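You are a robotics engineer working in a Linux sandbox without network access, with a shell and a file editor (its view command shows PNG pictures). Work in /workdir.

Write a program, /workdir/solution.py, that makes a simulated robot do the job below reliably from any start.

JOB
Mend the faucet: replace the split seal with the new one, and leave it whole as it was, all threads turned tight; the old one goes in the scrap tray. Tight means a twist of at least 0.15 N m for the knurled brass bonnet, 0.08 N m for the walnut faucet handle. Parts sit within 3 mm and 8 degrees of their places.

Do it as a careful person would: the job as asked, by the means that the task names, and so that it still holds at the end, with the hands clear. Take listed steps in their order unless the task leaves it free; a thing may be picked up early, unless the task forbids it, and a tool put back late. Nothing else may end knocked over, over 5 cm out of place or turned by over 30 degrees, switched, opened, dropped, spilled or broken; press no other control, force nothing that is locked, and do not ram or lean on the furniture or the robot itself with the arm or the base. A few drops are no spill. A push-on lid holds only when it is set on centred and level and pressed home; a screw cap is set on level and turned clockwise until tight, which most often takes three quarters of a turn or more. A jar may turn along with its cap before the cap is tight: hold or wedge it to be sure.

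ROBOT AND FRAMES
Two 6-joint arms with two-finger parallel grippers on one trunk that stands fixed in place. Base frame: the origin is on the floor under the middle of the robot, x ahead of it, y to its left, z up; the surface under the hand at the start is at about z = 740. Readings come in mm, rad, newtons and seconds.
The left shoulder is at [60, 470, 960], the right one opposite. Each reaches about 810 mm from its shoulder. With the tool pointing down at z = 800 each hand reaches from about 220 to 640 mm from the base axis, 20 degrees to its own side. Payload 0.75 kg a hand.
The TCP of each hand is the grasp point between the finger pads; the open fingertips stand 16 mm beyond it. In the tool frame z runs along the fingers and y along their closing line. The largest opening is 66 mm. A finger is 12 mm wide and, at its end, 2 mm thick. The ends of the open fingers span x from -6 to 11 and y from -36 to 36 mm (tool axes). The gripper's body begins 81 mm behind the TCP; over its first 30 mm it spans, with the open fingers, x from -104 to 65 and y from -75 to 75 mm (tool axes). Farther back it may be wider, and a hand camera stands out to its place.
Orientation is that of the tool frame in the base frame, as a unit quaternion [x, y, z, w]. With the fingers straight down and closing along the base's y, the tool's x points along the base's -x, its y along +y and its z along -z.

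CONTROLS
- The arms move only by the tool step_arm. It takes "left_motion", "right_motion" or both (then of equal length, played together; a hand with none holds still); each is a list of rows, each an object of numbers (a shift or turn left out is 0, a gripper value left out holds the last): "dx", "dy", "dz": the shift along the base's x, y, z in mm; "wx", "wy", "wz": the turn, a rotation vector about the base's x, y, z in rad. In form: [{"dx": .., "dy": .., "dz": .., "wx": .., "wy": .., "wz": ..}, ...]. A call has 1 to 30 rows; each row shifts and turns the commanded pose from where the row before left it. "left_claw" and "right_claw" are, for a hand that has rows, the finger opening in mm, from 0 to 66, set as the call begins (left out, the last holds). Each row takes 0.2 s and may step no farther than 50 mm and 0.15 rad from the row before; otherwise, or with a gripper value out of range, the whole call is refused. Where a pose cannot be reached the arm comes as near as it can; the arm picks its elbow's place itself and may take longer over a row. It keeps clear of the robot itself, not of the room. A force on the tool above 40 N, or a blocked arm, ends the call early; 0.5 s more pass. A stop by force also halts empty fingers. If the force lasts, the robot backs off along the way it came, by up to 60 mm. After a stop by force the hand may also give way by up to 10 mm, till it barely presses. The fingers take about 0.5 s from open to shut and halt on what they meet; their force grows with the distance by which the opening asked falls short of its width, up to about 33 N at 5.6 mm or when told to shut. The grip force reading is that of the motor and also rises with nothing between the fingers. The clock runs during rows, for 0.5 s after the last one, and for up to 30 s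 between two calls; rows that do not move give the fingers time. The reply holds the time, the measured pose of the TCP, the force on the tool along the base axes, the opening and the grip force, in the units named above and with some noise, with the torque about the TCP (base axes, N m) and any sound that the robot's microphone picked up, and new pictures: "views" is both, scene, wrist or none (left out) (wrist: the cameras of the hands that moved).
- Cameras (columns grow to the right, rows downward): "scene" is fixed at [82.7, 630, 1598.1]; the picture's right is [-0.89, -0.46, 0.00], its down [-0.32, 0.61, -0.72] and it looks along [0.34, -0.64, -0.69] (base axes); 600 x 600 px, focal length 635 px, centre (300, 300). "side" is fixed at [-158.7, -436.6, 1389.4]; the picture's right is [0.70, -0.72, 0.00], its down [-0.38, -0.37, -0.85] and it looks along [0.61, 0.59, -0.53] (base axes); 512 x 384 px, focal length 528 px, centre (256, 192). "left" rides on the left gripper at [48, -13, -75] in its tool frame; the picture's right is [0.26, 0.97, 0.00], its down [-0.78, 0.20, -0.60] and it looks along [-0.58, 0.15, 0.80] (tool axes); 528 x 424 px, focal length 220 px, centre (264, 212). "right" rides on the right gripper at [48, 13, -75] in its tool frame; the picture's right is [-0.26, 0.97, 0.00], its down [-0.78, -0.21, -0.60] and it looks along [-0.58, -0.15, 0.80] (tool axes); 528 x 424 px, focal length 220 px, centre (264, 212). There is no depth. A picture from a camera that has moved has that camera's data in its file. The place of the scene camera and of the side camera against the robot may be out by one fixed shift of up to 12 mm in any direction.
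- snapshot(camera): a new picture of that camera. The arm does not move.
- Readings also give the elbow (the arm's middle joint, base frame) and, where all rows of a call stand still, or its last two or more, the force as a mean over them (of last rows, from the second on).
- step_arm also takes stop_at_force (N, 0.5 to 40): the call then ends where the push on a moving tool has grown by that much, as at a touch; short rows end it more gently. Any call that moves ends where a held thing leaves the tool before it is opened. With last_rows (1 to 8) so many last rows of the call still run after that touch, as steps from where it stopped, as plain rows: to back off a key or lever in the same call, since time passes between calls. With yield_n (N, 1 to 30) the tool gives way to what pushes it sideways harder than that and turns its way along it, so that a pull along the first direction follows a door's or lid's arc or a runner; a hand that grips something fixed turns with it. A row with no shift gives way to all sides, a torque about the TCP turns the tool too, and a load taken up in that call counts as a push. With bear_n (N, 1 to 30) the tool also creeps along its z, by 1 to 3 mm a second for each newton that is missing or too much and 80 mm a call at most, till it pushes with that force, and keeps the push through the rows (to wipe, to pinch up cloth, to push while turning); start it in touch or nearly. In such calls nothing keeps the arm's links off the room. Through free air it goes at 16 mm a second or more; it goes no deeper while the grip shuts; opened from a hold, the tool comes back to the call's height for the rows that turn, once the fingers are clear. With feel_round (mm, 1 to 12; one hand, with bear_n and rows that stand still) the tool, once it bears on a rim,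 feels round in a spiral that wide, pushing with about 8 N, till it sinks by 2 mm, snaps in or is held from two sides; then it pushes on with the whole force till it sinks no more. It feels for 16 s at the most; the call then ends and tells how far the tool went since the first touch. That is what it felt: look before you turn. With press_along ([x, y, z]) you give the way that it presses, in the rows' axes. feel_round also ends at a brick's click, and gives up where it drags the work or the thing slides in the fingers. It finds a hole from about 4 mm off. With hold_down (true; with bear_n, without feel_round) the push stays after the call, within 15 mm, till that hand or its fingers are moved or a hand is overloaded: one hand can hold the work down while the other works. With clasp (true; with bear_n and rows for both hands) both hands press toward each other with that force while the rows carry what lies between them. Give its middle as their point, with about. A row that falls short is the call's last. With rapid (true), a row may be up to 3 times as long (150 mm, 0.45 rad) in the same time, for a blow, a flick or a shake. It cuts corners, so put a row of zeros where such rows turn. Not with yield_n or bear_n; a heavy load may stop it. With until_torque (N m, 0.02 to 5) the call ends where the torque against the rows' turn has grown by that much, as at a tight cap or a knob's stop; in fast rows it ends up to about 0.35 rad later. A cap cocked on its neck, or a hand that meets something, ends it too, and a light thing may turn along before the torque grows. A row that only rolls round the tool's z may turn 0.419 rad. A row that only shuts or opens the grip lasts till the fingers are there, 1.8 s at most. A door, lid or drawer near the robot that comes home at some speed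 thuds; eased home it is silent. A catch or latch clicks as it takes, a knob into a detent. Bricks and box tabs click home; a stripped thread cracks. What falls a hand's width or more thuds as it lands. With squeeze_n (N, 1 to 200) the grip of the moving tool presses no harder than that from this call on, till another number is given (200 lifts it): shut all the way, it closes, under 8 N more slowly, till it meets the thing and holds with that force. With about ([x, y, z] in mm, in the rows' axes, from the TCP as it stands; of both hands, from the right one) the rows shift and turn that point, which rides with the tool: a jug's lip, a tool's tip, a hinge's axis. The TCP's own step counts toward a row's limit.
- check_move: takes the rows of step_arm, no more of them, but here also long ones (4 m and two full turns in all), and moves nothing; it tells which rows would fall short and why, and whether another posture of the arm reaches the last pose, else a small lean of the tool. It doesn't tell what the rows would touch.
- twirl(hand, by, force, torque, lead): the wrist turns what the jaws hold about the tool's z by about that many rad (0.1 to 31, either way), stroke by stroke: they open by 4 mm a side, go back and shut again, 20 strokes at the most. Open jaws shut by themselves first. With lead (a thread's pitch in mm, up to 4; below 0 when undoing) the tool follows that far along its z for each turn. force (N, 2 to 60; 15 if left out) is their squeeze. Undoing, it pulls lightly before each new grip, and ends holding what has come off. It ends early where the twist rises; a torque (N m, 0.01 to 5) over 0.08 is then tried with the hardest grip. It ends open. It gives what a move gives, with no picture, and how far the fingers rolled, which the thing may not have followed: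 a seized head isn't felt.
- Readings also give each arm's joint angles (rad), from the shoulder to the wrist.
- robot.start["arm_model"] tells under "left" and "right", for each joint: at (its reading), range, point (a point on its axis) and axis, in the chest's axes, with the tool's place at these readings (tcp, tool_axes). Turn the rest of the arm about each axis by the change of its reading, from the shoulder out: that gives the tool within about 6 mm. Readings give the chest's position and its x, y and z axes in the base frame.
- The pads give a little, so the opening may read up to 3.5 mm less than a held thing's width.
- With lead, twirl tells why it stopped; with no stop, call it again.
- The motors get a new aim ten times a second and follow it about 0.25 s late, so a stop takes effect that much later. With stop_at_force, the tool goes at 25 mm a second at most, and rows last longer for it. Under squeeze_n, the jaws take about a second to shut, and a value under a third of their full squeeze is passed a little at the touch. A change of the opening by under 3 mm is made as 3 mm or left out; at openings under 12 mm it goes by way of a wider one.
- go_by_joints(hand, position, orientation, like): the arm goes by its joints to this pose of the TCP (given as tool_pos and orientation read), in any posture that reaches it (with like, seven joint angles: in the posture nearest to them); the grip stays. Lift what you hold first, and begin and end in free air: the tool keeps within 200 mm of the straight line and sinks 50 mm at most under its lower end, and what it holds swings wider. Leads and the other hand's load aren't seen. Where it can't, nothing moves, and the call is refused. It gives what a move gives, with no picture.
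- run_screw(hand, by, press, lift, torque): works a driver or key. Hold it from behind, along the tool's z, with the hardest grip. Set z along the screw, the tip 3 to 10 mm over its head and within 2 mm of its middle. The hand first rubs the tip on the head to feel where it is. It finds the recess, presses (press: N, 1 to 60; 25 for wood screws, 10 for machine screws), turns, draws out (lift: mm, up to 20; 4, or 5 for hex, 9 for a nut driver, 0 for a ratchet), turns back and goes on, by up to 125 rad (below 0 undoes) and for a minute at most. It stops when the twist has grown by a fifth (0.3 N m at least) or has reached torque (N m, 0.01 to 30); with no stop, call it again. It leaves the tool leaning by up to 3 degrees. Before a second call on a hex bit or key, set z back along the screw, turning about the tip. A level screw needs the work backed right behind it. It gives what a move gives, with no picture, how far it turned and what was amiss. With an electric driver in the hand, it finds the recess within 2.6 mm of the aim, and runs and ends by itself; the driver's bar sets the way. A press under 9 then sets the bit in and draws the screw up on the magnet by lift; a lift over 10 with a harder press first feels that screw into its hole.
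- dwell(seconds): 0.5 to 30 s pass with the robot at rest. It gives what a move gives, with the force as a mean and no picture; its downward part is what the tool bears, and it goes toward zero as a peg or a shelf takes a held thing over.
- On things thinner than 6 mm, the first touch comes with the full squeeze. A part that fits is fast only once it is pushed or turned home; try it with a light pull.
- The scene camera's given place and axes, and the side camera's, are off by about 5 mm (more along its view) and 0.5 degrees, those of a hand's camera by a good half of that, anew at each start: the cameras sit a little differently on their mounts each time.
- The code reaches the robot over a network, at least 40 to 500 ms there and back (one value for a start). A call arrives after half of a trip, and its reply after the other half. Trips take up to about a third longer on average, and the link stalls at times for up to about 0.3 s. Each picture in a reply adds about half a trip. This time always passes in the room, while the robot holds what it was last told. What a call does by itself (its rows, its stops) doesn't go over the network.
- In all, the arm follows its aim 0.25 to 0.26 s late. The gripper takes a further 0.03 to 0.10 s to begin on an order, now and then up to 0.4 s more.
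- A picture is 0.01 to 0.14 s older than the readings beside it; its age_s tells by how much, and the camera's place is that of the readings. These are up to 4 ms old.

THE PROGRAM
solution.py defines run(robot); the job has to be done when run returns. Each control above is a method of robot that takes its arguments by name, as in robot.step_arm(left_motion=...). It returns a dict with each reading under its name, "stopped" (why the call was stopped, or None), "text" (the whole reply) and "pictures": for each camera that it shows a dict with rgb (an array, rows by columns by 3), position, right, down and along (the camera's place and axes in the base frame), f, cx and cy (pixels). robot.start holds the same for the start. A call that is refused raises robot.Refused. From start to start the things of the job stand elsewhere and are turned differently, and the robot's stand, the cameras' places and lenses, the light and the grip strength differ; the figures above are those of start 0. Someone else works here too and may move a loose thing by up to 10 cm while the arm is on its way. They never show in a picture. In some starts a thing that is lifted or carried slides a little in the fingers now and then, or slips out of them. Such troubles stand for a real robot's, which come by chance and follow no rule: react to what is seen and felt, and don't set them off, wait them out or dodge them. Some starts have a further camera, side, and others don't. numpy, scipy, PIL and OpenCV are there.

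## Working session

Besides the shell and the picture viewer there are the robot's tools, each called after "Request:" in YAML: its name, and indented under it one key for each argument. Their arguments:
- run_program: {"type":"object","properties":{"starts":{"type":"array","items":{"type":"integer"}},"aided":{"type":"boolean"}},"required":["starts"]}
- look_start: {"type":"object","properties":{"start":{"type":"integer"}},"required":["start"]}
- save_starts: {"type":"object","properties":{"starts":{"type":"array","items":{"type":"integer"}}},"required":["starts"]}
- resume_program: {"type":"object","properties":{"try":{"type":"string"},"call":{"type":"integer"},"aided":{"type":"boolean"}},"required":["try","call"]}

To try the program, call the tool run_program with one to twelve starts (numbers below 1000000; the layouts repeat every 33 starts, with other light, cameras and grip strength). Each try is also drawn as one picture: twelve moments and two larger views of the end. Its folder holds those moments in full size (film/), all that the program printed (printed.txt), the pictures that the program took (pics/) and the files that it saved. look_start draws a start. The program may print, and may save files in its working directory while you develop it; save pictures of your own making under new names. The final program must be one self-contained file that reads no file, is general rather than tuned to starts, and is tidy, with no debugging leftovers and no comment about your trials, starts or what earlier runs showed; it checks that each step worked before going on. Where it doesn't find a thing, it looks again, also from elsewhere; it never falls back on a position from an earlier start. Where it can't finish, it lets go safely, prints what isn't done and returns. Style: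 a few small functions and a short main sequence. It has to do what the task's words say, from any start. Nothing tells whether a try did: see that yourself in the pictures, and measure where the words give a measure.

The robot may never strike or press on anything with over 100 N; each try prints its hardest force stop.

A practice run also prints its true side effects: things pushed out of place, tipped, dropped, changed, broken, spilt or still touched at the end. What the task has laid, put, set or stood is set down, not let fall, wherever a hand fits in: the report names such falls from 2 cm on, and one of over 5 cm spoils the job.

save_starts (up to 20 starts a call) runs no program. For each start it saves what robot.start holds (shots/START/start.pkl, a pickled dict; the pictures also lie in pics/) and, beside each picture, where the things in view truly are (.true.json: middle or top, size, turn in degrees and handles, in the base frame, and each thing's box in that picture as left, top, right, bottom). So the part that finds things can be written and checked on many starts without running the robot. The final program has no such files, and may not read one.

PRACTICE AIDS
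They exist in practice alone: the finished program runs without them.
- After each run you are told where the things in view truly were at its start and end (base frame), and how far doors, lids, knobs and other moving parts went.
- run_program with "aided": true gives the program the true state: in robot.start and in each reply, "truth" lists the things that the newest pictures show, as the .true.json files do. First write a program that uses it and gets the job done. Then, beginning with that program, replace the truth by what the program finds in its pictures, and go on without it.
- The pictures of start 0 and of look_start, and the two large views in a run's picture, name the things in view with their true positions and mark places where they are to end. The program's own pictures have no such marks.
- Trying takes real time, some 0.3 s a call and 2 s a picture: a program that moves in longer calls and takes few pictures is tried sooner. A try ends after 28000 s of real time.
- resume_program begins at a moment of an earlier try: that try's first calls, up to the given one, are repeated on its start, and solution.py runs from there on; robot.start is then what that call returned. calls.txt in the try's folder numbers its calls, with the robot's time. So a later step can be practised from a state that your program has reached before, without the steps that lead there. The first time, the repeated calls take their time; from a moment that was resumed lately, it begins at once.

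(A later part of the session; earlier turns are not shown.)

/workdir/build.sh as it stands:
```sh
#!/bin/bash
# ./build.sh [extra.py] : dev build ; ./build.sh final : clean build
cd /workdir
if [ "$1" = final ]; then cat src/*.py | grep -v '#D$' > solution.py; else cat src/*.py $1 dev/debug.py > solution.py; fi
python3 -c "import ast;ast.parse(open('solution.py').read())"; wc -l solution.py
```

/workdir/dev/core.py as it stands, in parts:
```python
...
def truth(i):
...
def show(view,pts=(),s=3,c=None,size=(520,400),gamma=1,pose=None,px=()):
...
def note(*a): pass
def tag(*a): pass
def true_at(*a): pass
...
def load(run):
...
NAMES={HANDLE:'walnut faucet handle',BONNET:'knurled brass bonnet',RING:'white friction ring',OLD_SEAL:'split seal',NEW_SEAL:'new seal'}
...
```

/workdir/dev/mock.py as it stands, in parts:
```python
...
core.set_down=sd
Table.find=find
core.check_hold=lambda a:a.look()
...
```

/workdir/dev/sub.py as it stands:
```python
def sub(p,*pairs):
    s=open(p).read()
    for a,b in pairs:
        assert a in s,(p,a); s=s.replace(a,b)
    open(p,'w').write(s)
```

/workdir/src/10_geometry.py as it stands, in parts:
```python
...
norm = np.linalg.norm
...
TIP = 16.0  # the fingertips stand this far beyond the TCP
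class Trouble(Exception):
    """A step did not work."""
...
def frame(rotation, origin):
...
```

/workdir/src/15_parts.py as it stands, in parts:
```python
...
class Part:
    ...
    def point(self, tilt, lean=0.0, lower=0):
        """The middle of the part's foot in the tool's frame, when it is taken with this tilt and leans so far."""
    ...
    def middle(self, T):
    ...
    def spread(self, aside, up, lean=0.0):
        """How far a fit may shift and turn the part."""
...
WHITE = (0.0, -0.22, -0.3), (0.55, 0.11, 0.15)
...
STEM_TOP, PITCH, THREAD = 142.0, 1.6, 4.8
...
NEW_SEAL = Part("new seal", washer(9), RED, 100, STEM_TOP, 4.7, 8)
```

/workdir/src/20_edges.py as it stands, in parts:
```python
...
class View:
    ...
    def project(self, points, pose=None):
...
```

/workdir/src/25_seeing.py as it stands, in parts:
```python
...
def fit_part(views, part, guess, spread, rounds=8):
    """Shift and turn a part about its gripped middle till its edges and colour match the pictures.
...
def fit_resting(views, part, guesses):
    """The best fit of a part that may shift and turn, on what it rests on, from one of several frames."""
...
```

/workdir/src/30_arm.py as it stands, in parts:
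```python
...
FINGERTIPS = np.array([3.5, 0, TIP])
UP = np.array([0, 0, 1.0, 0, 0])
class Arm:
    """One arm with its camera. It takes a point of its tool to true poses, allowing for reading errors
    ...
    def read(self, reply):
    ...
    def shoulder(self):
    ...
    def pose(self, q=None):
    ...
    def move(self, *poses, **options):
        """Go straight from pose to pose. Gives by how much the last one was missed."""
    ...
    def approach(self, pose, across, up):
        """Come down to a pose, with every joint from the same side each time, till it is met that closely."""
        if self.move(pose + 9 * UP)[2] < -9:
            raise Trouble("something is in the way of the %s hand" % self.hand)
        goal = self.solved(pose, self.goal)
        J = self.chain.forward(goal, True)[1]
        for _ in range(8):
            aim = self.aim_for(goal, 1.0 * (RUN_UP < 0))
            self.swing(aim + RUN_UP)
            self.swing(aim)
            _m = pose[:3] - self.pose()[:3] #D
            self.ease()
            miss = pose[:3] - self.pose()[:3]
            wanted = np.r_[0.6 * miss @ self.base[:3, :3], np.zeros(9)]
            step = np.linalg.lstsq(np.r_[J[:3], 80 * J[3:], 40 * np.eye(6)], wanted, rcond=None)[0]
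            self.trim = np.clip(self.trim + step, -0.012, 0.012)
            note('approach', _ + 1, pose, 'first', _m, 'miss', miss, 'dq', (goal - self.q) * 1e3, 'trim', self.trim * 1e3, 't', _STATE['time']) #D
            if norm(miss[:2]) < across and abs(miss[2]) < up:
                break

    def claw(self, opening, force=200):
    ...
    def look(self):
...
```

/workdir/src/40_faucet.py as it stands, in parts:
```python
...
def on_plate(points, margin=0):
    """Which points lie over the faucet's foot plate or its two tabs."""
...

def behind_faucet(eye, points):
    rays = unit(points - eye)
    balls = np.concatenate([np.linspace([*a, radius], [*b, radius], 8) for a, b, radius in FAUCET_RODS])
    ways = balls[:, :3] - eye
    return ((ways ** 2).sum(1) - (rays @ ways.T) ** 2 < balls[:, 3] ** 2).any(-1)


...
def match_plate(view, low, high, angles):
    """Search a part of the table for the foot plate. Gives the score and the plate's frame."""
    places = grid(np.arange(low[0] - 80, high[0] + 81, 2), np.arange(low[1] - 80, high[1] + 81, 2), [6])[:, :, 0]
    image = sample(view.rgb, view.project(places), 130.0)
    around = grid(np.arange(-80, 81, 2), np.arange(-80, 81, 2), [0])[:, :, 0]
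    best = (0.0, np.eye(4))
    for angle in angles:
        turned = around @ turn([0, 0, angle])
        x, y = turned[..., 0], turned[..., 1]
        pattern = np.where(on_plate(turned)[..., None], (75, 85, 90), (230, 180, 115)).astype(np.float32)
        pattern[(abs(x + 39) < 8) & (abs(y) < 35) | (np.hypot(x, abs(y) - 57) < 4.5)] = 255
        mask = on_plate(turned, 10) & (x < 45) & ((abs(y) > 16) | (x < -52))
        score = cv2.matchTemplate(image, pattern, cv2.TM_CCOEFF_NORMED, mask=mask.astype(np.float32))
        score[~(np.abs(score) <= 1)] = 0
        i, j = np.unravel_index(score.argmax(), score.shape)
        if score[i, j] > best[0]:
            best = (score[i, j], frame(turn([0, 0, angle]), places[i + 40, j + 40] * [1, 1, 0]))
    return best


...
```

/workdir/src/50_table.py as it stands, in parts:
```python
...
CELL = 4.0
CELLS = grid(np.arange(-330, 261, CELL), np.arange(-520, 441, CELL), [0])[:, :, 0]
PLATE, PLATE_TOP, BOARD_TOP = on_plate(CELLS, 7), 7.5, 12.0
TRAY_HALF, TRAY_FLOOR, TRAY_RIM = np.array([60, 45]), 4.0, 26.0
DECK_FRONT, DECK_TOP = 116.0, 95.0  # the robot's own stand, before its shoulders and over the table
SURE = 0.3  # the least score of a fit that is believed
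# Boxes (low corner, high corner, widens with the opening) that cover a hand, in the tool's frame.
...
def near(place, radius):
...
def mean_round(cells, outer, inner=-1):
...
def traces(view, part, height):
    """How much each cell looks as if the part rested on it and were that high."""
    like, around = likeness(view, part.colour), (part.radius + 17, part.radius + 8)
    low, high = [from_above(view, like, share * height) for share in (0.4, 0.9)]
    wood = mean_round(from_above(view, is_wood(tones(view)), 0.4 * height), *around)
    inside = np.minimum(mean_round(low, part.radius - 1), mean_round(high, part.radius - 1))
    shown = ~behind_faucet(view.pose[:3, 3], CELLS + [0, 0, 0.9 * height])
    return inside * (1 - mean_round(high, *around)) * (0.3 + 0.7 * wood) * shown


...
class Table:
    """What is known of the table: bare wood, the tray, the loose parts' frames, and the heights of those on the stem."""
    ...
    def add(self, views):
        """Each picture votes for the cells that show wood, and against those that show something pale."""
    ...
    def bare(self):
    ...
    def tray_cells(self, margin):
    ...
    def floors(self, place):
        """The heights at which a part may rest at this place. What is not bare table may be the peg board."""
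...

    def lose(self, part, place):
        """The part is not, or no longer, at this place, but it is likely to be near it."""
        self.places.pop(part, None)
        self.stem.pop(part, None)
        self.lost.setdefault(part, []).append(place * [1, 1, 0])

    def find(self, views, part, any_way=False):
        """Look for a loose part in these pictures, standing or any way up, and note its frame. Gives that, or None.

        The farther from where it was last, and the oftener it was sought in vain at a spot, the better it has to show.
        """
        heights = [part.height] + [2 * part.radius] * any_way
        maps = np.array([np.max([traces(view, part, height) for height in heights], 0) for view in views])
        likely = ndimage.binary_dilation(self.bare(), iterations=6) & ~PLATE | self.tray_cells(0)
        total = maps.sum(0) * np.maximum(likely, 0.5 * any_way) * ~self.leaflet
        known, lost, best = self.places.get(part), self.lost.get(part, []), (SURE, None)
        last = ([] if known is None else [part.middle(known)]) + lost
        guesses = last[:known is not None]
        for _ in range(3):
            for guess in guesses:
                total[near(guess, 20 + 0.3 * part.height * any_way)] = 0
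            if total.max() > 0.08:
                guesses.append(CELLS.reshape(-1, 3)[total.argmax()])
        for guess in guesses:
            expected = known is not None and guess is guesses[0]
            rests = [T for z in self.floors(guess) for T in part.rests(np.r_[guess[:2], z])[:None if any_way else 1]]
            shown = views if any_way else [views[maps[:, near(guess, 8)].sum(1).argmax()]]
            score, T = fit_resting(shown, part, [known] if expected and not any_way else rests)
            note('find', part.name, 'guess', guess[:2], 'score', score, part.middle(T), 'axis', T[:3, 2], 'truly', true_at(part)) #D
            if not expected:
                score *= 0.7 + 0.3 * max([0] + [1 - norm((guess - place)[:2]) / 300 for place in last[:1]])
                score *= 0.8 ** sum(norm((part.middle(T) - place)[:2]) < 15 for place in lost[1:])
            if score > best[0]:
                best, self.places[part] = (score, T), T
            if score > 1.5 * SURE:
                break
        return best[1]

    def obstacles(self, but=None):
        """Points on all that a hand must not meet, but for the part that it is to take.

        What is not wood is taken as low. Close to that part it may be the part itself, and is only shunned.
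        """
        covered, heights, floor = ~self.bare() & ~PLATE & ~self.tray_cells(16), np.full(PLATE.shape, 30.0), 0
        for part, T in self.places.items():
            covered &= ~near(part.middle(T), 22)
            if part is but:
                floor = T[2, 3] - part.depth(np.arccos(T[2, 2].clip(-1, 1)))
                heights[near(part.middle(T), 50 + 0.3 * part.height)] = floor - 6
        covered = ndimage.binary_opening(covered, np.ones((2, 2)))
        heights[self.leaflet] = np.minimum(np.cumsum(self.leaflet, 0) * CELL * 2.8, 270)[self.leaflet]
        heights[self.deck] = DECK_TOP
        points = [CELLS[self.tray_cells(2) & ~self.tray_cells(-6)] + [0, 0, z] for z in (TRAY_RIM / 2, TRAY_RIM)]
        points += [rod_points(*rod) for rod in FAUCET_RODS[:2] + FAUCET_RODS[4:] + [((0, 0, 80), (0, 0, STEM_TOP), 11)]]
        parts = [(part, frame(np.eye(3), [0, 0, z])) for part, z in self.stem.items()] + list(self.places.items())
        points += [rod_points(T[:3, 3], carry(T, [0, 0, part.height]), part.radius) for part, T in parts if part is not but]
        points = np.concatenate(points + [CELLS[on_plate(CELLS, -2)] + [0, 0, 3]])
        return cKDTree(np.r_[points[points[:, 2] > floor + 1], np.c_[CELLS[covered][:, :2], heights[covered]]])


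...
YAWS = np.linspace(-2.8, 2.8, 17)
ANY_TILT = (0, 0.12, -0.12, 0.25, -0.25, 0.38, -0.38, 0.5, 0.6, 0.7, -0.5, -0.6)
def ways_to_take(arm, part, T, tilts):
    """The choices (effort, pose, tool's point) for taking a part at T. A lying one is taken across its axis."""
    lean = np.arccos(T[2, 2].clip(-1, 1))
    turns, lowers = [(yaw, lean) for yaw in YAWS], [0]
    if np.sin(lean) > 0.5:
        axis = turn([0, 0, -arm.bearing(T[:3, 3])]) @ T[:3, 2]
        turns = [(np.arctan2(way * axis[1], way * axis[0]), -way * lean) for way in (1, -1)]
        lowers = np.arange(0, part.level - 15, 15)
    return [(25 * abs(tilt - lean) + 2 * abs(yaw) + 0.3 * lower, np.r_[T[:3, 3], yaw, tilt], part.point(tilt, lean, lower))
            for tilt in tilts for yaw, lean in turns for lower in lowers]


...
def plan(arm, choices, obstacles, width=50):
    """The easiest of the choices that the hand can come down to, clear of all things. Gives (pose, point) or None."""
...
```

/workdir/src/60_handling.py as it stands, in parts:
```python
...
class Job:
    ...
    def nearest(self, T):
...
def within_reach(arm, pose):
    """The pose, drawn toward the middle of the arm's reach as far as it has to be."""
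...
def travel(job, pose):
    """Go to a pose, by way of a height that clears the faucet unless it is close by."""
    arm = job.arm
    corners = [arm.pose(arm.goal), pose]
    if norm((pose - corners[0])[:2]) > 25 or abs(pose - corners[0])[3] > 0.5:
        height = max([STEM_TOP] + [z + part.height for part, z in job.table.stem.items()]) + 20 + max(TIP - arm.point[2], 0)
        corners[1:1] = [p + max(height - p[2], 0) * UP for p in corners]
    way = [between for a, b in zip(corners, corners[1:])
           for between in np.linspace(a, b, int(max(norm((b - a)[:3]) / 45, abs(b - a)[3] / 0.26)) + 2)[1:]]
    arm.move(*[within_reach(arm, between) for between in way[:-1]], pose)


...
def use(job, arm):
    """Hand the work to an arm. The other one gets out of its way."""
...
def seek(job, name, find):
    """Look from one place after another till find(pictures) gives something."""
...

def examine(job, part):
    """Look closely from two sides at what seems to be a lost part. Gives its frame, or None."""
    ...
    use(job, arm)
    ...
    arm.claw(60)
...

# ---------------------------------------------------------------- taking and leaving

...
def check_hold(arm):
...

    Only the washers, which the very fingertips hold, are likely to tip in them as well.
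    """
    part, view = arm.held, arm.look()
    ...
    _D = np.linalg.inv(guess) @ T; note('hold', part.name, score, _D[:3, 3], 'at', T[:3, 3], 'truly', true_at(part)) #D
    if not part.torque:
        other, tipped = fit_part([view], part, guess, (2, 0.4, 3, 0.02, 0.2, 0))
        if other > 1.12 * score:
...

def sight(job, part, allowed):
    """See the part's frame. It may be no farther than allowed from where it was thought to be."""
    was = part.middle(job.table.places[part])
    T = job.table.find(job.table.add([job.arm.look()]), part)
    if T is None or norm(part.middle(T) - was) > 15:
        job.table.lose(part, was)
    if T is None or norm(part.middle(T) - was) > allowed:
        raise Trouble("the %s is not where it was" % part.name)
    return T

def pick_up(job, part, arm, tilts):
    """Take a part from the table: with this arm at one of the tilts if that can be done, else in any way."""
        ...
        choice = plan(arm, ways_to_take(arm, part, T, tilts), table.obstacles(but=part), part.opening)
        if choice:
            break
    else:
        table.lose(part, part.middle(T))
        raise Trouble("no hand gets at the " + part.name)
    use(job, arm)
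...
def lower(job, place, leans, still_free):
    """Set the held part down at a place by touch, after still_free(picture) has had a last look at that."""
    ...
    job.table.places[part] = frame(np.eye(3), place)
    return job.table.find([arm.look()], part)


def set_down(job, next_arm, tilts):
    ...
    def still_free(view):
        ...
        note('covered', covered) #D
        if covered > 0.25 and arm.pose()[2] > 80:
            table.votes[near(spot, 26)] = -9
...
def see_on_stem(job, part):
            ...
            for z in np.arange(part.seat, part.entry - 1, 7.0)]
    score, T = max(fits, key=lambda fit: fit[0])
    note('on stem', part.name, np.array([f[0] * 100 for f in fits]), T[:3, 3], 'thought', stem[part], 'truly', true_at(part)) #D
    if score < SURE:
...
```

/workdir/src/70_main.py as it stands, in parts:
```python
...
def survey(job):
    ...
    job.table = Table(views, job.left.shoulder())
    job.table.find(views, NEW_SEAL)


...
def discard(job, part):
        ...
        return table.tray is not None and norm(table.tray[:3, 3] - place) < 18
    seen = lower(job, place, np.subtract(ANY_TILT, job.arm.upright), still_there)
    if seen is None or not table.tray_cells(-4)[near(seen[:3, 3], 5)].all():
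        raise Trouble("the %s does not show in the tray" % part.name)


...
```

View /workdir/v/a.png

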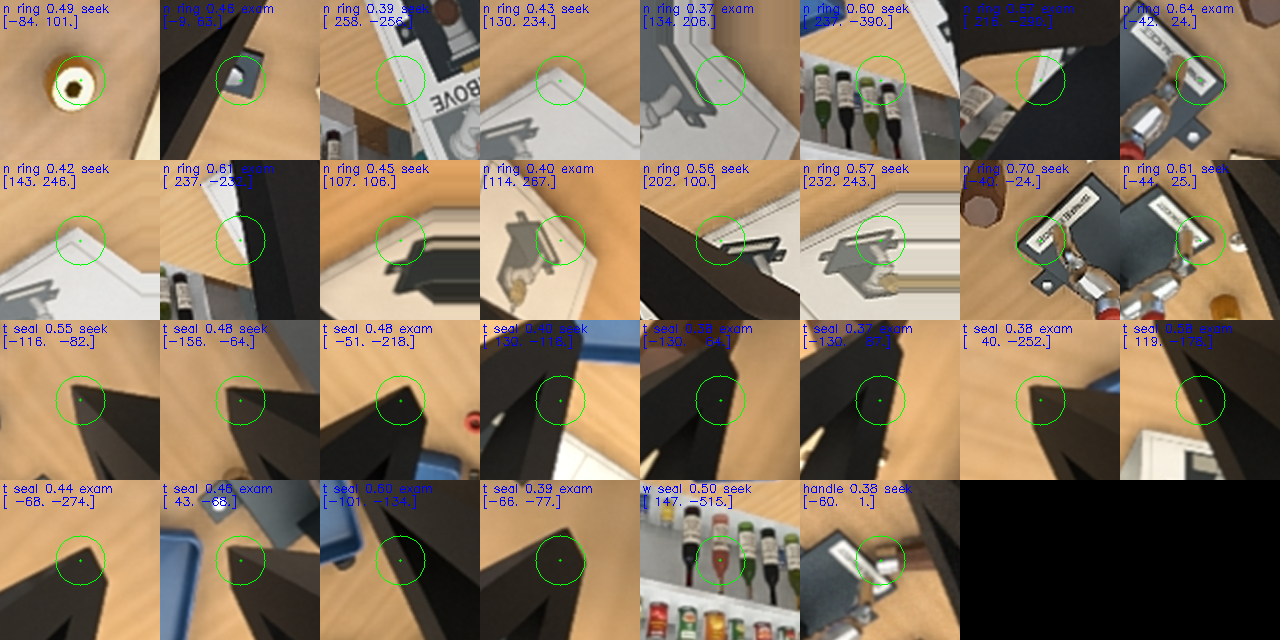

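```bash
cd /workdir; python3 - <<'E'
import sys; sys.path.insert(0,'dev')
from sub import sub
sub('src/50_table.py',
("lowers = np.arange(0, part.level - 15, 15)","lowers = np.arange(0, 0.7 * part.level, 15)"),
('''    shown = ~behind_faucet(view.pose[:3, 3], CELLS + [0, 0, 0.9 * height])
    return inside * (1 - mean_round(high, *around)) * (0.3 + 0.7 * wood) * shown
''','''    patches = ndimage.label(inside > 0.15)[0]
    small = np.bincount(patches.ravel())[patches] * CELL ** 2 < 8 * part.radius * (part.height + 2 * part.radius)
    shown = ~behind_faucet(view.pose[:3, 3], CELLS + [0, 0, 0.9 * height]) & ~(PLATE_MARKS & (part.colour is WHITE))
    return inside * (1 - mean_round(high, *around)) * (0.3 + 0.7 * wood) * (small & shown)
'''),
('''TRAY_HALF,''','''PLATE_MARKS = plate_marks(CELLS, 7)
TRAY_HALF,''' ) if False else ('''BOARD_TOP = on_plate(CELLS, 7), 7.5, 12.0
''','''BOARD_TOP = on_plate(CELLS, 7), 7.5, 12.0
PLATE_MARKS = on_marks(CELLS, 8)
'''))
sub('src/40_faucet.py',
('''def behind_faucet(''','''def on_marks(points, margin=0):
    """Which points lie over the plate's white label or its two bolts."""
    x, y = points[..., 0], abs(points[..., 1])
    return (abs(x + 39) < 8 + margin) & (y < 35 + margin) | (np.hypot(x, y - 57) < 4.5 + margin)


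def behind_faucet('''),
("pattern[(abs(x + 39) < 8) & (abs(y) < 35) | (np.hypot(x, abs(y) - 57) < 4.5)] = 255","pattern[on_marks(turned)] = 255"))
s=open('src/50_table.py').read()
a=s.index('    def lose(self'); b=s.index('    def obstacles(self')
s=s[:a]+'''    def lose(self, part, place):
        """The part is not, or no longer, at this place, but it is likely to be near it."""
        self.places.pop(part, None)
        self.stem.pop(part, None)
        self.lost.setdefault(part, []).append(place * [1, 1, 0])

    def fit(self, views, part, place, any_way):
        """The score and frame of a part that rests near this place, standing or any way up."""
        rests = [T for z in self.floors(place) for T in part.rests(np.r_[place[:2], z])[:None if any_way else 1]]
        score, T = fit_resting(views, part, rests)
        note('find', part.name, 'guess', place[:2], 'score', score, part.middle(T), 'axis', T[:3, 2], 'truly', true_at(part)) #D
        return score, T

    def finds(self, views, part, any_way=False):
        """The frames of what looks like the part in these pictures, the likeliest first.

        The farther from where it was lost, and the oftener it was sought in vain at a spot, the better it has to show.
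        """
        heights = [part.height] + [2 * part.radius] * any_way
        maps = np.array([np.max([traces(view, part, height) for height in heights], 0) for view in views])
        likely = ndimage.binary_dilation(self.bare(), iterations=6) & ~PLATE | self.tray_cells(0)
        total = maps.sum(0) * np.maximum(likely, 0.5 * any_way) * ~self.leaflet
        lost, fits = self.lost.get(part, []), []
        while total.max() > 0.08 and len(fits) < 3:
            guess = CELLS.reshape(-1, 3)[total.argmax()]
            score, T = self.fit([views[maps[:, near(guess, 8)].sum(1).argmax()]], part, guess, any_way)
            score *= 0.7 + 0.3 * max([0] + [1 - norm(guess - place) / 300 for place in lost[:1]])
            fits.append((score * 0.8 ** sum(norm((part.middle(T) - place)[:2]) < 15 for place in lost[1:]), T))
            total[near(guess, 20) | near(part.middle(T), 0.6 * part.height * any_way)] = 0
        return [T for score, T in sorted(fits, key=lambda fit: -fit[0]) if score > 0.8 * SURE]

    def confirm(self, view, part):
        """See whether a part is about where it is thought to be. Notes its frame and gives by how much it is off."""
        was = self.places[part]
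        score, T = fit_resting([view], part, [was])
        off = norm(part.middle(T) - part.middle(was)) if score > SURE else np.inf
        note('find', part.name, 'guess', part.middle(was)[:2], 'score', score, part.middle(T), 'axis', T[:3, 2], 'truly', true_at(part)) #D
        self.places[part] = T
        if off > 15:
            self.lose(part, part.middle(was))
        return off

'''+s[b:]
open('src/50_table.py','w').write(s)
s=open('src/60_handling.py').read()
a=s.index('def examine('); b=s.index('# ---------------------------------------------------------------- taking and leaving')
s=s[:a]+'''def examine(job, part, T):
    """Look closely from two sides at what seems to be a lost part. Gives its frame, or None."""
    table, views = job.table, []
    arm, place = job.nearest(T)[0], part.middle(T) * [1, 1, 0]
    use(job, arm)
    tag('examine ' + part.name) #D
    arm.claw(60)
    arm.point = FINGERTIPS
    for side in (-1, 1):
        choices = [(0.3 * z + 9 * abs(yaw - side) + 25 * abs(tilt), np.r_[place + [0, 0, z], yaw, tilt], FINGERTIPS)
                   for z in (part.height + 45, 125, 165) for yaw in YAWS for tilt in (0, 0.3)]
        choice = plan(arm, choices, table.obstacles(), 60)
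        travel(job, choice[0] if choice else within_reach(arm, np.r_[place, side, 0] + 240 * UP))
        views.append(arm.look())
    score, T = table.fit(views, part, place, any_way=True)
    if score > SURE:
        return T
    table.lose(part, place)
    return None


def locate(job, part):
    """The frame of a loose part, which is sought if it is not known."""
    def find(views):
        examined = (examine(job, part, T) for T in job.table.finds(views, part, any_way=True))
        return next((T for T in examined if T is not None), None)
    if part not in job.table.places:
        job.table.places[part] = seek(job, part.name, find)
    return job.table.places[part]


'''+s[b:]
a=s.index('def sight('); b=s.index('def pick_up(')
s=s[:a]+'''def sight(job, part, allowed):
    """See the part's frame. It may be no farther than allowed from where it was thought to be."""
    if job.table.confirm(*job.table.add([job.arm.look()]), part) > allowed:
        raise Trouble("the %s is not where it was" % part.name)
    return job.table.places[part]


'''+s[b:]
open('src/60_handling.py','w').write(s)
sub('src/60_handling.py',
("    return job.table.find([arm.look()], part)\n","    job.table.confirm(arm.look(), part)\n"),
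("        if covered > 0.25 and arm.pose()[2] > 80:","        if covered > 0.25 and arm.pose()[2] > 80 and abs(arm.upright) < 0.75:"),
('''    Only the washers, which the very fingertips hold, are likely to tip in them as well.
''','''    Only the washers, which the very fingertips hold, and parts taken lying are likely to tip in them as well.
'''),
('''    if not part.torque:
        other, tipped = fit_part([view], part, guess, (2, 0.4, 3, 0.02, 0.2, 0))''','''    if not part.torque or abs(arm.upright) > 0.75:
        other, tipped = fit_part([view], part, guess, part.spread(2, 3, 0.2) * [1, 0.2, 1, 0.1, 1, 1])'''),
("    score, T = max(fits, key=lambda fit: fit[0])\n","    score, T = max(fits, key=lambda fit: fit[0] * (1.3 if fit[1][2, 3] < part.seat + 6 else 1))\n"),
)
sub('src/30_arm.py',("if self.move(pose + 9 * UP)[2] < -9:","if self.move(pose + 9 * UP)[2] < -9 and self.push > 9:"))
sub('src/70_main.py',
("    job.table.find(views, NEW_SEAL)\n","    for T in job.table.finds(views, NEW_SEAL)[:1]:\n        job.table.places[NEW_SEAL] = T\n"),
('''    seen = lower(job, place, np.subtract(ANY_TILT, job.arm.upright), still_there)
    if seen is None or not table.tray_cells(-4)[near(seen[:3, 3], 5)].all():
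        raise Trouble("the %s does not show in the tray" % part.name)
''','''    lower(job, place, np.subtract(ANY_TILT, job.arm.upright), still_there)
    if not table.tray_cells(-4)[near(part.middle(locate(job, part)), 5)].all():
        raise Trouble("the %s does not lie in the tray" % part.name)
'''))
E
cat > dev/an32.py <<'E'
# offline test of Table.finds on pictures of dropped parts
from core import *
import re,time
class R:
    def __init__(s,i): s.start=pickle.load(open(f'/workdir/shots/{i%33}/start.pkl','rb'))
P={p.name:p for p in NAMES}
for run in sys.argv[1:]:
    V=load(run); F0=V[-1].F0; arm=Arm(R(int(run[9:])),'left'); arm.base=frame(np.eye(3),-F0)
    sv=[v for v in V if v.tag=='survey' and v.hand=='left']; t=Table(sv,arm.shoulder()); last={}
    f=t.finds(sv,NEW_SEAL); c=np.array(V[0].truth['new seal']['centre'])-F0 if 'new seal' in V[0].truth else np.zeros(3); print(run,'new seal',[int(norm((NEW_SEAL.middle(T)-c)[:2])) for T in f])
    for v in V:
        m=re.match('(seek|fallen) (.*)',v.tag)
        if m and m[2] in P:
            part=P[m[2]]; last[part]=last.get(part,0)+1
            if last[part]>4: continue
            c=np.array(v.truth[NAMES[part]]['centre'])-F0; t.lost={part:[c*[1,1,0]+[40,40,0]]}
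            f=t.finds([v],part,True); px=v.project(c)
            print('  ',part.name,c.round(),'px',px.round(),[int(norm((part.middle(T)-c)[:2])) for T in f],[part.middle(T)[:2].round() for T in f if norm((part.middle(T)-c)[:2])>30])
E
(python3 dev/an32.py 028_start35 028_start39 028_start42 028_start43 028_start36 028_start49 > /tmp/a.txt 2>&1 &); python3 dev/an32.py 026_start1 026_start2 026_start5 026_start8 026_start10 2>&1 | sed 's/array//g; s/  */ /g' | cut -c1-130; sleep 30; cat /tmp/a.txt | sed 's/array//g; s/  */ /g' | cut -c1-130
```

```text
026_start1 new seal [0]
 handle [-126. -153. 15.] px [226. 206.] [0, 413, 400] [([ 232., -359.]), ([ 218., -359.])]
 handle [-126. -153. 15.] px [ 8. 122.] [43, 39, 360] [([ -89., -131.]), ([-105., -119.]), ([213., -29.])]
 handle [-126. -153. 15.] px [205. 57.] [0] []
 bonnet [-216. 21. 16.] px [248. 82.] [0, 0, 1] []
 bonnet [-216. 21. 16.] px [60. -7.] [1] []
 bonnet [-216. 21. 16.] px [354. 109.] [0, 1, 16] []
 friction ring [-318. 399. -730.] px [317. -89.] [612, 702] [([-145., -189.]), ([ 68., -188.])]
 friction ring [-318. 399. -730.] px [305. -48.] [417, 411] [([ 86., 291.]), ([ 76., 282.])]
 friction ring [-318. 399. -730.] px [363. 116.] [762, 605, 397] [([ 256., -102.]), ([-147., -182.]), ([ -4., 155.])]
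 split seal [-79. 1. 4.] px [307. 159.] [2] []
 split seal [-79. 1. 4.] px [128. 126.] [2] []
 split seal [-79. 1. 4.] px [271. 164.] [1] []
026_start2 new seal [0]
 handle [-129. -38. 15.] px [225. 161.] [1, 526] [([ 289., -357.])]
 handle [-129. -38. 15.] px [15. 68.] [1] []
 handle [-129. -38. 15.] px [283. 71.] [0] []
 bonnet [-34. 794. 15.] px [ 124341. -115569.] [] []
 bonnet [-34. 794. 15.] px [846. -78.] [] []
 bonnet [-34. 794. 15.] px [453. 328.] [] []
 friction ring [-115. 74. 4.] px [282. 106.] [1, 101] [([-96., -26.])]
 friction ring [-115. 74. 4.] px [106. 51.] [0, 106] [([-100., -31.])]
 friction ring [-115. 74. 4.] px [328. 139.] [1, 96, 109] [([-97., -21.]), ([-12., 111.])]
 split seal [-85. 133. 4.] px [329. 87.] [2, 366] [([ 37., -213.])]
 split seal [-85. 133. 4.] px [161. 65.] [2, 102, 107] [([-45., 39.]), ([-8., 57.])]
 split seal [-85. 133. 4.] px [335. 176.] [2] []
026_start5 new seal [0]
 handle [-138. 84. 15.] px [327. 134.] [1, 128, 115] [([-253., 28.]), ([-254., 83.])]
 handle [-138. 84. 15.] px [142. 107.] [1] []
 handle [-138. 84. 15.] px [296. 176.] [0, 1] []
 bonnet [ 471. -117. -724.] px [337. 192.] [] []
 bonnet [ 471. -117. -724.] px [227. 197.] [] []
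 bonnet [ 471. -117. -724.] px [162. 161.] [] []
 friction ring [-72. -2. 4.] px [309. 194.] [273, 96, 190] [([ 140., -175.]), ([-97., 91.]), ([ -18., -185.])]
 friction ring [-72. -2. 4.] px [120. 163.] [92] [([-103., 85.])]
 friction ring [-72. -2. 4.] px [228. 165.] [1, 101] [([-99., 96.])]
 split seal [-68. -5. 12.] px [310. 201.] [99] [([ -39., -100.])]
 split seal [-68. -5. 12.] px [118. 168.] [204, 206] [([-243., 101.]), ([-241., 108.])]
 split seal [-68. -5. 12.] px [224. 167.] [100] [([-19., -93.])]
026_start8 new seal [1]
 handle [-137. 0. 15.] px [327. 127.] [0, 116, 136] [([-254., 3.]), ([-272., -19.])]
 handle [-137. 0. 15.] px [146. 103.] [1, 588] [([270., 425.])]
 handle [-137. 0. 15.] px [306. 183.] [1, 0] []
 bonnet [-27. 71. 16.] px [416. 141.] [1, 1, 0] []
 bonnet [-27. 71. 16.] px [226. 169.] [2, 2, 2] []
 bonnet [-27. 71. 16.] px [284. 241.] [2, 1] []
 friction ring [ 0. 130. 4.] px [459. 123.] [1, 164] [([-95., -4.])]
 friction ring [ 0. 130. 4.] px [267. 170.] [0, 170, 98] [([-100., -8.]), ([41., 40.])]
 friction ring [ 0. 130. 4.] px [295. 256.] [1, 161, 330] [([-98., 2.]), ([ -54., -196.])]
 split seal [-40. -29. 12.] px [349. 180.] [] []
 split seal [-40. -29. 12.] px [164. 174.] [] []
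 split seal [-40. -29. 12.] px [251. 205.] [] []
026_start10 new seal [0]
 handle [-126. -33. 15.] px [230. 161.] [15, 261, 272] [([126., 38.]), ([137., 41.])]
 handle [-126. -33. 15.] px [20. 69.] [246, 19, 244] [([ 72., 114.]), ([ 69., 115.])]
 handle [-126. -33. 15.] px [281. 78.] [] []
 bonnet [ 57. 163. 16.] px [408. 150.] [4, 4, 0] []
 bonnet [ 57. 163. 16.] px [223. 170.] [1, 2, 2] []
 bonnet [ 57. 163. 16.] px [283. 238.] [1, 0, 5] []
 friction ring [-99. 59. 4.] px [282. 127.] [2, 93, 195] [([-89., -34.]), ([ 68., 161.])]
 friction ring [-99. 59. 4.] px [103. 74.] [1, 96, 101] [([-94., -38.]), ([-103., -43.])]
 friction ring [-99. 59. 4.] px [309. 142.] [0, 87, 319] [([-90., -28.]), ([ 161., -126.])]
 split seal [-181. 192. 4.] px [317. -27.] [753] [([ 221., -445.])]
 split seal [-181. 192. 4.] px [166. -64.] [205] [([-45., 37.])]
 split seal [-181. 192. 4.] px [405. 161.] [2, 453, 447] [([264., 105.]), ([256., 98.])]
028_start35 new seal [0]
 new seal [-133. -119. 4.] px [198. 188.] [] []
 new seal [-133. -119. 4.] px [246. 248.] [3, 489] [([ 151., -518.])]
 friction ring [-96. -48. 10.] px [239. 176.] [149, 135, 3] [([-84., 101.]), ([-85., 87.])]
 friction ring [-96. -48. 10.] px [240. 174.] [150, 3] [([-85., 102.])]
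 friction ring [-96. -48. 10.] px [238. 173.] [8, 149] [([-84., 101.])]
 friction ring [-96. -48. 10.] px [278. 233.] [319] [([ 7., -350.])]
028_start39 new seal [0]
 bonnet [209. 242. 16.] px [504. 168.] [2, 1, 4] []
 friction ring [-1. 90. 10.] px [342. 148.] [1] []
 split seal [ -54. -116. 10.] px [254. 169.] [1, 26] []
 split seal [ -54. -116. 10.] px [254. 169.] [1, 26] []
 split seal [ -54. -116. 10.] px [256. 170.] [1, 24] []
 split seal [ -54. -116. 10.] px [254. 167.] [1, 28] []
028_start42 new seal [0]
 friction ring [-38. 160. 4.] px [522. 62.] [2, 311] [([-118., -141.])]
 friction ring [-38. 160. 4.] px [331. 300.] [0] []
028_start43 new seal [0]
 friction ring [-68. 57. 10.] px [299. 142.] [0] []
 split seal [-61. -89. 4.] px [242. 201.] [2, 147, 122] [([ 54., -182.]), ([ -17., -204.])]
 friction ring [-68. 57. 10.] px [298. 144.] [0] []
 friction ring [-68. 57. 10.] px [301. 143.] [1] []
 friction ring [-68. 57. 10.] px [300. 143.] [1, 283] [([ 73., -188.])]
028_start36 new seal [357, 0]
 handle [-141. -47. 15.] px [217. 159.] [16, 2] []
 handle [-141. -47. 15.] px [260. 225.] [10, 55] [([-153., 7.])]
 bonnet [-182. 37. 15.] px [228. 93.] [0] []
 bonnet [-182. 37. 15.] px [262. 185.] [] []
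 bonnet [-182. 37. 15.] px [ 29. -12.] [3] []
 bonnet [-182. 37. 15.] px [359. 83.] [1, 1, 0] []
 split seal [ -66. -191. 4.] px [224. 131.] [2] []
 new seal [-266. -40. -596.] px [217. 61.] [] []
 new seal [-266. -40. -596.] px [235. 109.] [629] [([ 147., -515.])]
 new seal [-266. -40. -596.] px [316. 75.] [] []
 new seal [-266. -40. -596.] px [296. 119.] [] []
028_start49 new seal [0, 355]
 handle [-75. -4. 42.] px [307. 173.] [0, 507] [([ 263., -382.])]
 split seal [-137. -141. 4.] px [225. 193.] [3, 79] [([ -59., -155.])]
```

```bash
cd /workdir; python3 - <<'E'
import sys; sys.path.insert(0,'dev')
from sub import sub
sub('src/50_table.py',
('''        lost, fits = self.lost.get(part, []), []
        while total.max() > 0.08 and len(fits) < 3:
            guess = CELLS.reshape(-1, 3)[total.argmax()]
            score, T = self.fit([views[maps[:, near(guess, 8)].sum(1).argmax()]], part, guess, any_way)
            score *= 0.7 + 0.3 * max([0] + [1 - norm(guess - place) / 300 for place in lost[:1]])
            fits.append((score * 0.8 ** sum(norm((part.middle(T) - place)[:2]) < 15 for place in lost[1:]), T))
            total[near(guess, 20) | near(part.middle(T), 0.6 * part.height * any_way)] = 0
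        return [T for score, T in sorted(fits, key=lambda fit: -fit[0]) if score > 0.8 * SURE]
''','''        for other, T in self.places.items():
            total[near(other.middle(T), other.radius + 6)] = 0
        lost, fits = self.lost.get(part, []), []
        while total.max() > 0.08 and len(fits) < 3:
            guess = CELLS.reshape(-1, 3)[total.argmax()]
            score, T = self.fit([views[maps[:, near(guess, 8)].sum(1).argmax()]], part, guess, any_way)
            score *= 0.6 + 0.4 * max([0] + [1 - norm(guess - place) / 400 for place in lost[:1]])
            score *= 0.8 ** sum(norm((part.middle(T) - place)[:2]) < 15 for place in lost[1:])
            fits.append((score, total.max(), T))
            total[near(guess, 20) | near(part.middle(T), (part.radius + 0.5 * part.height) * any_way)] = 0
        return [T for score, _, T in sorted(fits, key=lambda fit: -fit[0] * fit[1] ** 0.3) if score > 0.8 * SURE]
'''))
sub('src/60_handling.py',
('''    """Go to a pose, by way of a height that clears the faucet unless it is close by."""
    arm = job.arm
''','''    """Go to a pose. Unless it is close by, the way leads over the faucet, and over the leaflet if it comes near that."""
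    arm, table = job.arm, job.table
'''),
('''        height = max([STEM_TOP] + [z + part.height for part, z in job.table.stem.items()]) + 20 + max(TIP - arm.point[2], 0)
''','''        tops = [STEM_TOP] + [z + part.height for part, z in table.stem.items()]
        tops += [LEAFLET_TOP for between in np.linspace(*corners, 8) if table.leaflet[near(between, 45)].any()]
        height = max(tops) + 20 + max(TIP - arm.point[2], 0)
'''),
('''        travel(job, choice[0] if choice else within_reach(arm, np.r_[place, side, 0] + 240 * UP))
        views.append(arm.look())
    score, T = table.fit(views, part, place, any_way=True)
''','''        if choice:
            travel(job, choice[0])
            views.append(arm.look())
    score, T = table.fit(views, part, place, any_way=True) if views else (0, None)
'''),
("for z in (part.height + 45, 125, 165) for yaw in YAWS for tilt in (0, 0.3)]","for z in (part.height + 45, 125, 165, 230) for yaw in YAWS for tilt in (0, 0.3, 0.6)]"),
)
sub('src/50_table.py',("* CELL * 2.8, 270)","* CELL * 2.8, LEAFLET_TOP)"),
("SURE = 0.3","LEAFLET_TOP = 270.0\nSURE = 0.3"))
sub('dev/mock.py',("Table.find=find","Table.finds=lambda s,v,p,any_way=False:[find(s,v,p)]\nTable.fit=lambda s,v,p,pl,any_way:(1,find(s,v,p))\nTable.confirm=lambda s,v,p:(s.places.pop(p),s.lost.update({p:[0]}) if p in W['left'] else 0,find(s,v,p),s.lost.update({p:[]}),0)[-1]"))
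E
python3 dev/an32.py 028_start36 028_start49 | grep "^028"; grep -n "def travel" -A16 src/60_handling.py; DROP=handle python3 dev/mock.py 3 12 7 16 | cut -c1-300
```

```text
028_start36 new seal [0, 357]
028_start49 new seal [0, 355]
31:def travel(job, pose):
32-    """Go to a pose. Unless it is close by, the way leads over the faucet, and over the leaflet if it comes near that."""
33-    arm, table = job.arm, job.table
34-    corners = [arm.pose(arm.goal), pose]
35-    if norm((pose - corners[0])[:2]) > 25 or abs(pose - corners[0])[3] > 0.5:
36-        tops = [STEM_TOP] + [z + part.height for part, z in table.stem.items()]
37-        tops += [LEAFLET_TOP for between in np.linspace(*corners, 8) if table.leaflet[near(between, 45)].any()]
38-        height = max(tops) + 20 + max(TIP - arm.point[2], 0)
39-        corners[1:1] = [p + max(height - p[2], 0) * UP for p in corners]
40-    way = [between for a, b in zip(corners, corners[1:])
41-           for between in np.linspace(a, b, int(max(norm((b - a)[:3]) / 45, abs(b - a)[3] / 0.26)) + 2)[1:]]
42-    arm.move(*[within_reach(arm, between) for between in way[:-1]], pose)
43-
44-
45-def rest(job):
46-    arm = job.arm
47-    arm.point = FINGERTIPS
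3 [370.  60.] 391 6s !!dropped
12 [420.  10.] 494 6s !!dropped
7 [420. 110.] 417 6s !!dropped
16 [420. 110.] 416 6s !!dropped
```

```bash
cd /workdir; ./build.sh dev/e12.py
```

```text
1525 solution.py
```

Request:
run_program:
  starts: [62,35,36,39,43,46,50,51]
  aided: true

```text
start 62: the program ran to its end; ended at 1373 s after 352 calls; force stops 0; side effects: none; picture: runs/029_start62/film.png
truly, at the start (base frame, mm): new seal middle [276.0, -20.0, 744.0], turned 171.0 degrees; knurled brass bonnet middle [370.0, 60.0, 845.0], turned -90.0 degrees; walnut faucet handle middle [370.0, 60.0, 908.0], turned -90.0 degrees; scrap top [374.0, -105.0, 744.0], turned -89.0 degrees; scrap tray middle [374.0, -105.0, 753.0], turned -89.0 degrees; peg board middle [375.0, 307.0, 751.0], turned -88.0 degrees; leaflet middle [587.0, 51.0, 873.0], turned -94.0 degrees
truly, at the end (base frame, mm): new seal middle [276.0, -20.0, 744.0], turned 171.0 degrees; knurled brass bonnet middle [370.0, 60.0, 845.0], turned -90.0 degrees; walnut faucet handle middle [169.0, 61.0, 755.0], turned -69.0 degrees; scrap top [374.0, -105.0, 744.0], turned -89.0 degrees; peg board middle [375.0, 307.0, 751.0], turned -88.0 degrees; scrap tray middle [374.0, -105.0, 753.0], turned -89.0 degrees
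Trying again: INJECTED drop of the handle
Trying again: the handle is nowhere to be seen
Trying again: the handle is nowhere to be seen
Trying again: the handle is nowhere to be seen
Trying again: the handle is nowhere to be seen
Trying again: the handle is nowhere to be seen
Trying again: the handle is nowhere to be seen
Trying again: the handle is nowhere to be seen
Stopped: giving up on the handle. Not done: park the handle, park the bonnet, park the friction ring, discard the split seal, mount the new seal, mount the friction ring, mount the bonnet, mount the handle.
cpu 675 s, 107 views

start 35: the program ran to its end; ended at 1530 s after 980 calls; force stops 0; side effects: none; picture: runs/029_start35/film.png
truly, at the start (base frame, mm): new seal middle [396.0, -77.0, 744.0], turned -167.0 degrees; knurled brass bonnet middle [370.0, 60.0, 845.0], turned -90.0 degrees; walnut faucet handle middle [370.0, 60.0, 908.0], turned -90.0 degrees; scrap top [357.0, -186.0, 744.0], turned -20.0 degrees; scrap tray middle [357.0, -186.0, 753.0], turned -20.0 degrees; peg board middle [318.0, 272.0, 751.0], turned -57.0 degrees; leaflet middle [589.0, 88.0, 873.0], turned -93.0 degrees
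truly, at the end (base frame, mm): new seal middle [370.0, 59.0, 845.0], turned 109.0 degrees; knurled brass bonnet middle [370.0, 60.0, 846.0], turned -136.0 degrees; walnut faucet handle middle [370.0, 60.0, 908.0], turned 27.0 degrees; split seal middle [360.0, -197.0, 748.0], turned -46.0 degrees; scrap top [357.0, -186.0, 744.0], turned -20.0 degrees; peg board middle [317.0, 272.0, 751.0], turned -57.0 degrees; scrap tray middle [357.0, -186.0, 753.0], turned -20.0 degrees
Trying again: INJECTED drop of the handle
Trying again: INJECTED drop of the friction ring
Trying again: no hand gets at the friction ring
Trying again: the left arm was stopped (stopped in row 2 (left hand): the held thing left the tool; the commanded pose is now the measured one)
Trying again: the left arm was stopped (stopped in row 7 (left hand): the held thing left the tool; the commanded pose is now the measured one)
Trying again: the left arm was stopped (stopped in row 5 (left hand): the held thing left the tool; the commanded pose is now the measured one)
The faucet is mended.
cpu 124 s, 132 views

start 36: the program ran to its end; ended at 1110 s after 559 calls; force stops 0; side effects: none; picture: runs/029_start36/film.png
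truly, at the start (base frame, mm): new seal middle [279.0, -37.0, 744.0], turned -103.0 degrees; knurled brass bonnet middle [370.0, 60.0, 845.0], turned -90.0 degrees; walnut faucet handle middle [370.0, 60.0, 908.0], turned -90.0 degrees; scrap top [371.0, -173.0, 744.0], turned 35.0 degrees; scrap tray middle [371.0, -173.0, 753.0], turned 35.0 degrees; leaflet middle [585.0, 152.0, 873.0], turned -86.0 degrees; peg board middle [328.0, 342.0, 751.0], turned -110.0 degrees
truly, at the end (base frame, mm): new seal middle [370.0, 59.0, 845.0], turned -128.0 degrees; white friction ring middle [370.0, 60.0, 853.0], turned -92.0 degrees; knurled brass bonnet middle [225.0, 91.0, 756.0], turned -90.0 degrees; walnut faucet handle middle [242.0, 2.0, 755.0], turned 164.0 degrees; split seal middle [369.0, -188.0, 748.0], turned 100.0 degrees; scrap top [365.0, -176.0, 744.0], turned 35.0 degrees; peg board middle [328.0, 342.0, 751.0], turned -110.0 degrees; scrap tray middle [365.0, -176.0, 753.0], turned 35.0 degrees
Trying again: INJECTED drop of the handle
Trying again: INJECTED drop of the bonnet
Trying again: no hand gets at the bonnet
Trying again: no hand gets at the bonnet
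Trying again: no hand gets at the bonnet
Trying again: no hand gets at the bonnet
Trying again: the bonnet is nowhere to be seen
Trying again: the bonnet is nowhere to be seen
Trying again: no hand gets at the bonnet
Stopped: giving up on the bonnet. Not done: mount the bonnet, mount the handle.
cpu 205 s, 108 views

start 39: the program ran to its end; ended at 1440 s after 734 calls; force stops 0; side effects: none; picture: runs/029_start39/film.png
truly, at the start (base frame, mm): new seal middle [278.0, -106.0, 744.0], turned -47.0 degrees; knurled brass bonnet middle [370.0, 60.0, 845.0], turned -90.0 degrees; walnut faucet handle middle [370.0, 60.0, 908.0], turned -90.0 degrees; scrap top [385.0, -91.0, 744.0], turned 134.0 degrees; scrap tray middle [385.0, -91.0, 753.0], turned 134.0 degrees; peg board middle [313.0, 290.0, 751.0], turned -118.0 degrees
truly, at the end (base frame, mm): new seal middle [370.0, 60.0, 844.0], turned -81.0 degrees; knurled brass bonnet middle [370.0, 60.0, 846.0], turned 32.0 degrees; walnut faucet handle middle [370.0, 60.0, 908.0], turned -175.0 degrees; split seal middle [380.0, -88.0, 748.0], turned 6.0 degrees; scrap top [385.0, -91.0, 744.0], turned 134.0 degrees; peg board middle [313.0, 290.0, 751.0], turned -118.0 degrees
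Trying again: INJECTED drop of the handle
Trying again: INJECTED drop of the bonnet
The faucet is mended.
cpu 64 s, 88 views

start 43: the program ran to its end; ended at 1216 s after 700 calls; force stops 0; side effects: none; picture: runs/029_start43/film.png
truly, at the start (base frame, mm): new seal middle [223.0, -75.0, 744.0], turned 153.0 degrees; knurled brass bonnet middle [370.0, 60.0, 845.0], turned -90.0 degrees; walnut faucet handle middle [370.0, 60.0, 908.0], turned -90.0 degrees; scrap top [403.0, -183.0, 744.0], turned 106.0 degrees; scrap tray middle [403.0, -183.0, 753.0], turned 106.0 degrees; peg board middle [318.0, 309.0, 751.0], turned -116.0 degrees
truly, at the end (base frame, mm): new seal middle [370.0, 60.0, 844.0], turned -100.0 degrees; knurled brass bonnet middle [370.0, 60.0, 846.0], turned -23.0 degrees; walnut faucet handle middle [370.0, 60.0, 908.0], turned -162.0 degrees; scrap top [403.0, -183.0, 744.0], turned 106.0 degrees; peg board middle [318.0, 309.0, 751.0], turned -116.0 degrees; scrap tray middle [403.0, -183.0, 753.0], turned 106.0 degrees
Trying again: INJECTED drop of the friction ring
Trying again: INJECTED drop of the split seal
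Trying again: the friction ring is not where it was
Trying again: INJECTED drop of the bonnet
The faucet is mended.
cpu 71 s, 92 views

start 46: the program ran to its end; ended at 1570 s after 690 calls; force stops 0; side effects: none; picture: runs/029_start46/film.png
truly, at the start (base frame, mm): new seal middle [311.0, -34.0, 744.0], turned -20.0 degrees; knurled brass bonnet middle [420.0, 110.0, 845.0], turned -90.0 degrees; walnut faucet handle middle [420.0, 110.0, 908.0], turned -90.0 degrees; scrap top [462.0, -85.0, 744.0], turned -101.0 degrees; scrap tray middle [462.0, -85.0, 753.0], turned -101.0 degrees
truly, at the end (base frame, mm): new seal middle [419.0, 110.0, 845.0], turned 0.0 degrees; knurled brass bonnet middle [420.0, 110.0, 846.0], turned -51.0 degrees; walnut faucet handle middle [304.0, 161.0, 782.0], turned 64.0 degrees; split seal middle [462.0, -89.0, 748.0], turned -63.0 degrees; scrap top [462.0, -85.0, 744.0], turned -101.0 degrees; peg board middle [423.0, 397.0, 751.0], turned -72.0 degrees; scrap tray middle [462.0, -85.0, 753.0], turned -101.0 degrees; leaflet middle [692.0, 205.0, 873.0], turned -71.0 degrees
Trying again: INJECTED drop of the handle
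Trying again: the bonnet is not where it was
Trying again: the handle is not where it was
Trying again: the handle is not where it was
Trying again: the handle is not where it was
Trying again: the handle is not where it was
Trying again: the left arm does not reach that far
Trying again: the left arm does not reach that far
Stopped: the left arm does not reach that far. Not done: mount the handle.
While withdrawing: the left arm does not reach that far
While withdrawing: the left arm does not reach that far
cpu 209 s, 112 views

start 50: the program ran to its end; ended at 2867 s after 1255 calls; force stops 0; side effects: none; picture: runs/029_start50/film.png
truly, at the start (base frame, mm): new seal middle [443.0, -51.0, 744.0], turned -25.0 degrees; knurled brass bonnet middle [470.0, 60.0, 845.0], turned -90.0 degrees; walnut faucet handle middle [470.0, 60.0, 908.0], turned -90.0 degrees; scrap top [415.0, -187.0, 744.0], turned 42.0 degrees; scrap tray middle [415.0, -187.0, 753.0], turned 42.0 degrees
truly, at the end (base frame, mm): new seal middle [470.0, 59.0, 844.0], turned 18.0 degrees; knurled brass bonnet middle [470.0, 60.0, 846.0], turned -169.0 degrees; walnut faucet handle middle [198.0, -112.0, 60.0], turned 50.0 degrees; split seal middle [412.0, -199.0, 748.0], turned 33.0 degrees; scrap top [411.0, -192.0, 744.0], turned 42.0 degrees; peg board middle [464.0, 325.0, 751.0], turned -90.0 degrees; scrap tray middle [411.0, -192.0, 753.0], turned 42.0 degrees
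Trying again: INJECTED drop of the handle
Trying again: INJECTED drop of the bonnet
Trying again: INJECTED drop of the friction ring
Trying again: INJECTED drop of the split seal
Trying again: the new seal is not where it was
Trying again: no hand gets at the handle
Trying again: the handle is nowhere to be seen
Trying again: the handle is nowhere to be seen
Trying again: the handle is nowhere to be seen
Trying again: the handle is nowhere to be seen
Trying again: the handle is nowhere to be seen
Trying again: the handle is nowhere to be seen
Trying again: the handle is nowhere to be seen
Stopped: giving up on the handle. Not done: mount the handle.
cpu 892 s, 244 views

start 51: the program ran to its end; ended at 1916 s after 1061 calls; force stops 0; side effects: none; picture: runs/029_start51/film.png
truly, at the start (base frame, mm): new seal middle [386.0, 137.0, 744.0], turned -82.0 degrees; knurled brass bonnet middle [470.0, 60.0, 845.0], turned -90.0 degrees; walnut faucet handle middle [470.0, 60.0, 908.0], turned -90.0 degrees; scrap top [451.0, -124.0, 744.0], turned 140.0 degrees; scrap tray middle [451.0, -124.0, 753.0], turned 140.0 degrees; peg board middle [444.0, 322.0, 751.0], turned -60.0 degrees
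truly, at the end (base frame, mm): new seal middle [470.0, 59.0, 844.0], turned -1.0 degrees; knurled brass bonnet middle [470.0, 60.0, 846.0], turned 53.0 degrees; walnut faucet handle middle [470.0, 60.0, 908.0], turned 153.0 degrees; split seal middle [452.0, -127.0, 748.0], turned -140.0 degrees; scrap top [452.0, -123.0, 744.0], turned 140.0 degrees; peg board middle [444.0, 322.0, 751.0], turned -60.0 degrees
Trying again: INJECTED drop of the handle
Trying again: the split seal is not where it was
Trying again: INJECTED drop of the bonnet
The faucet is mended.
cpu 95 s, 96 views
```

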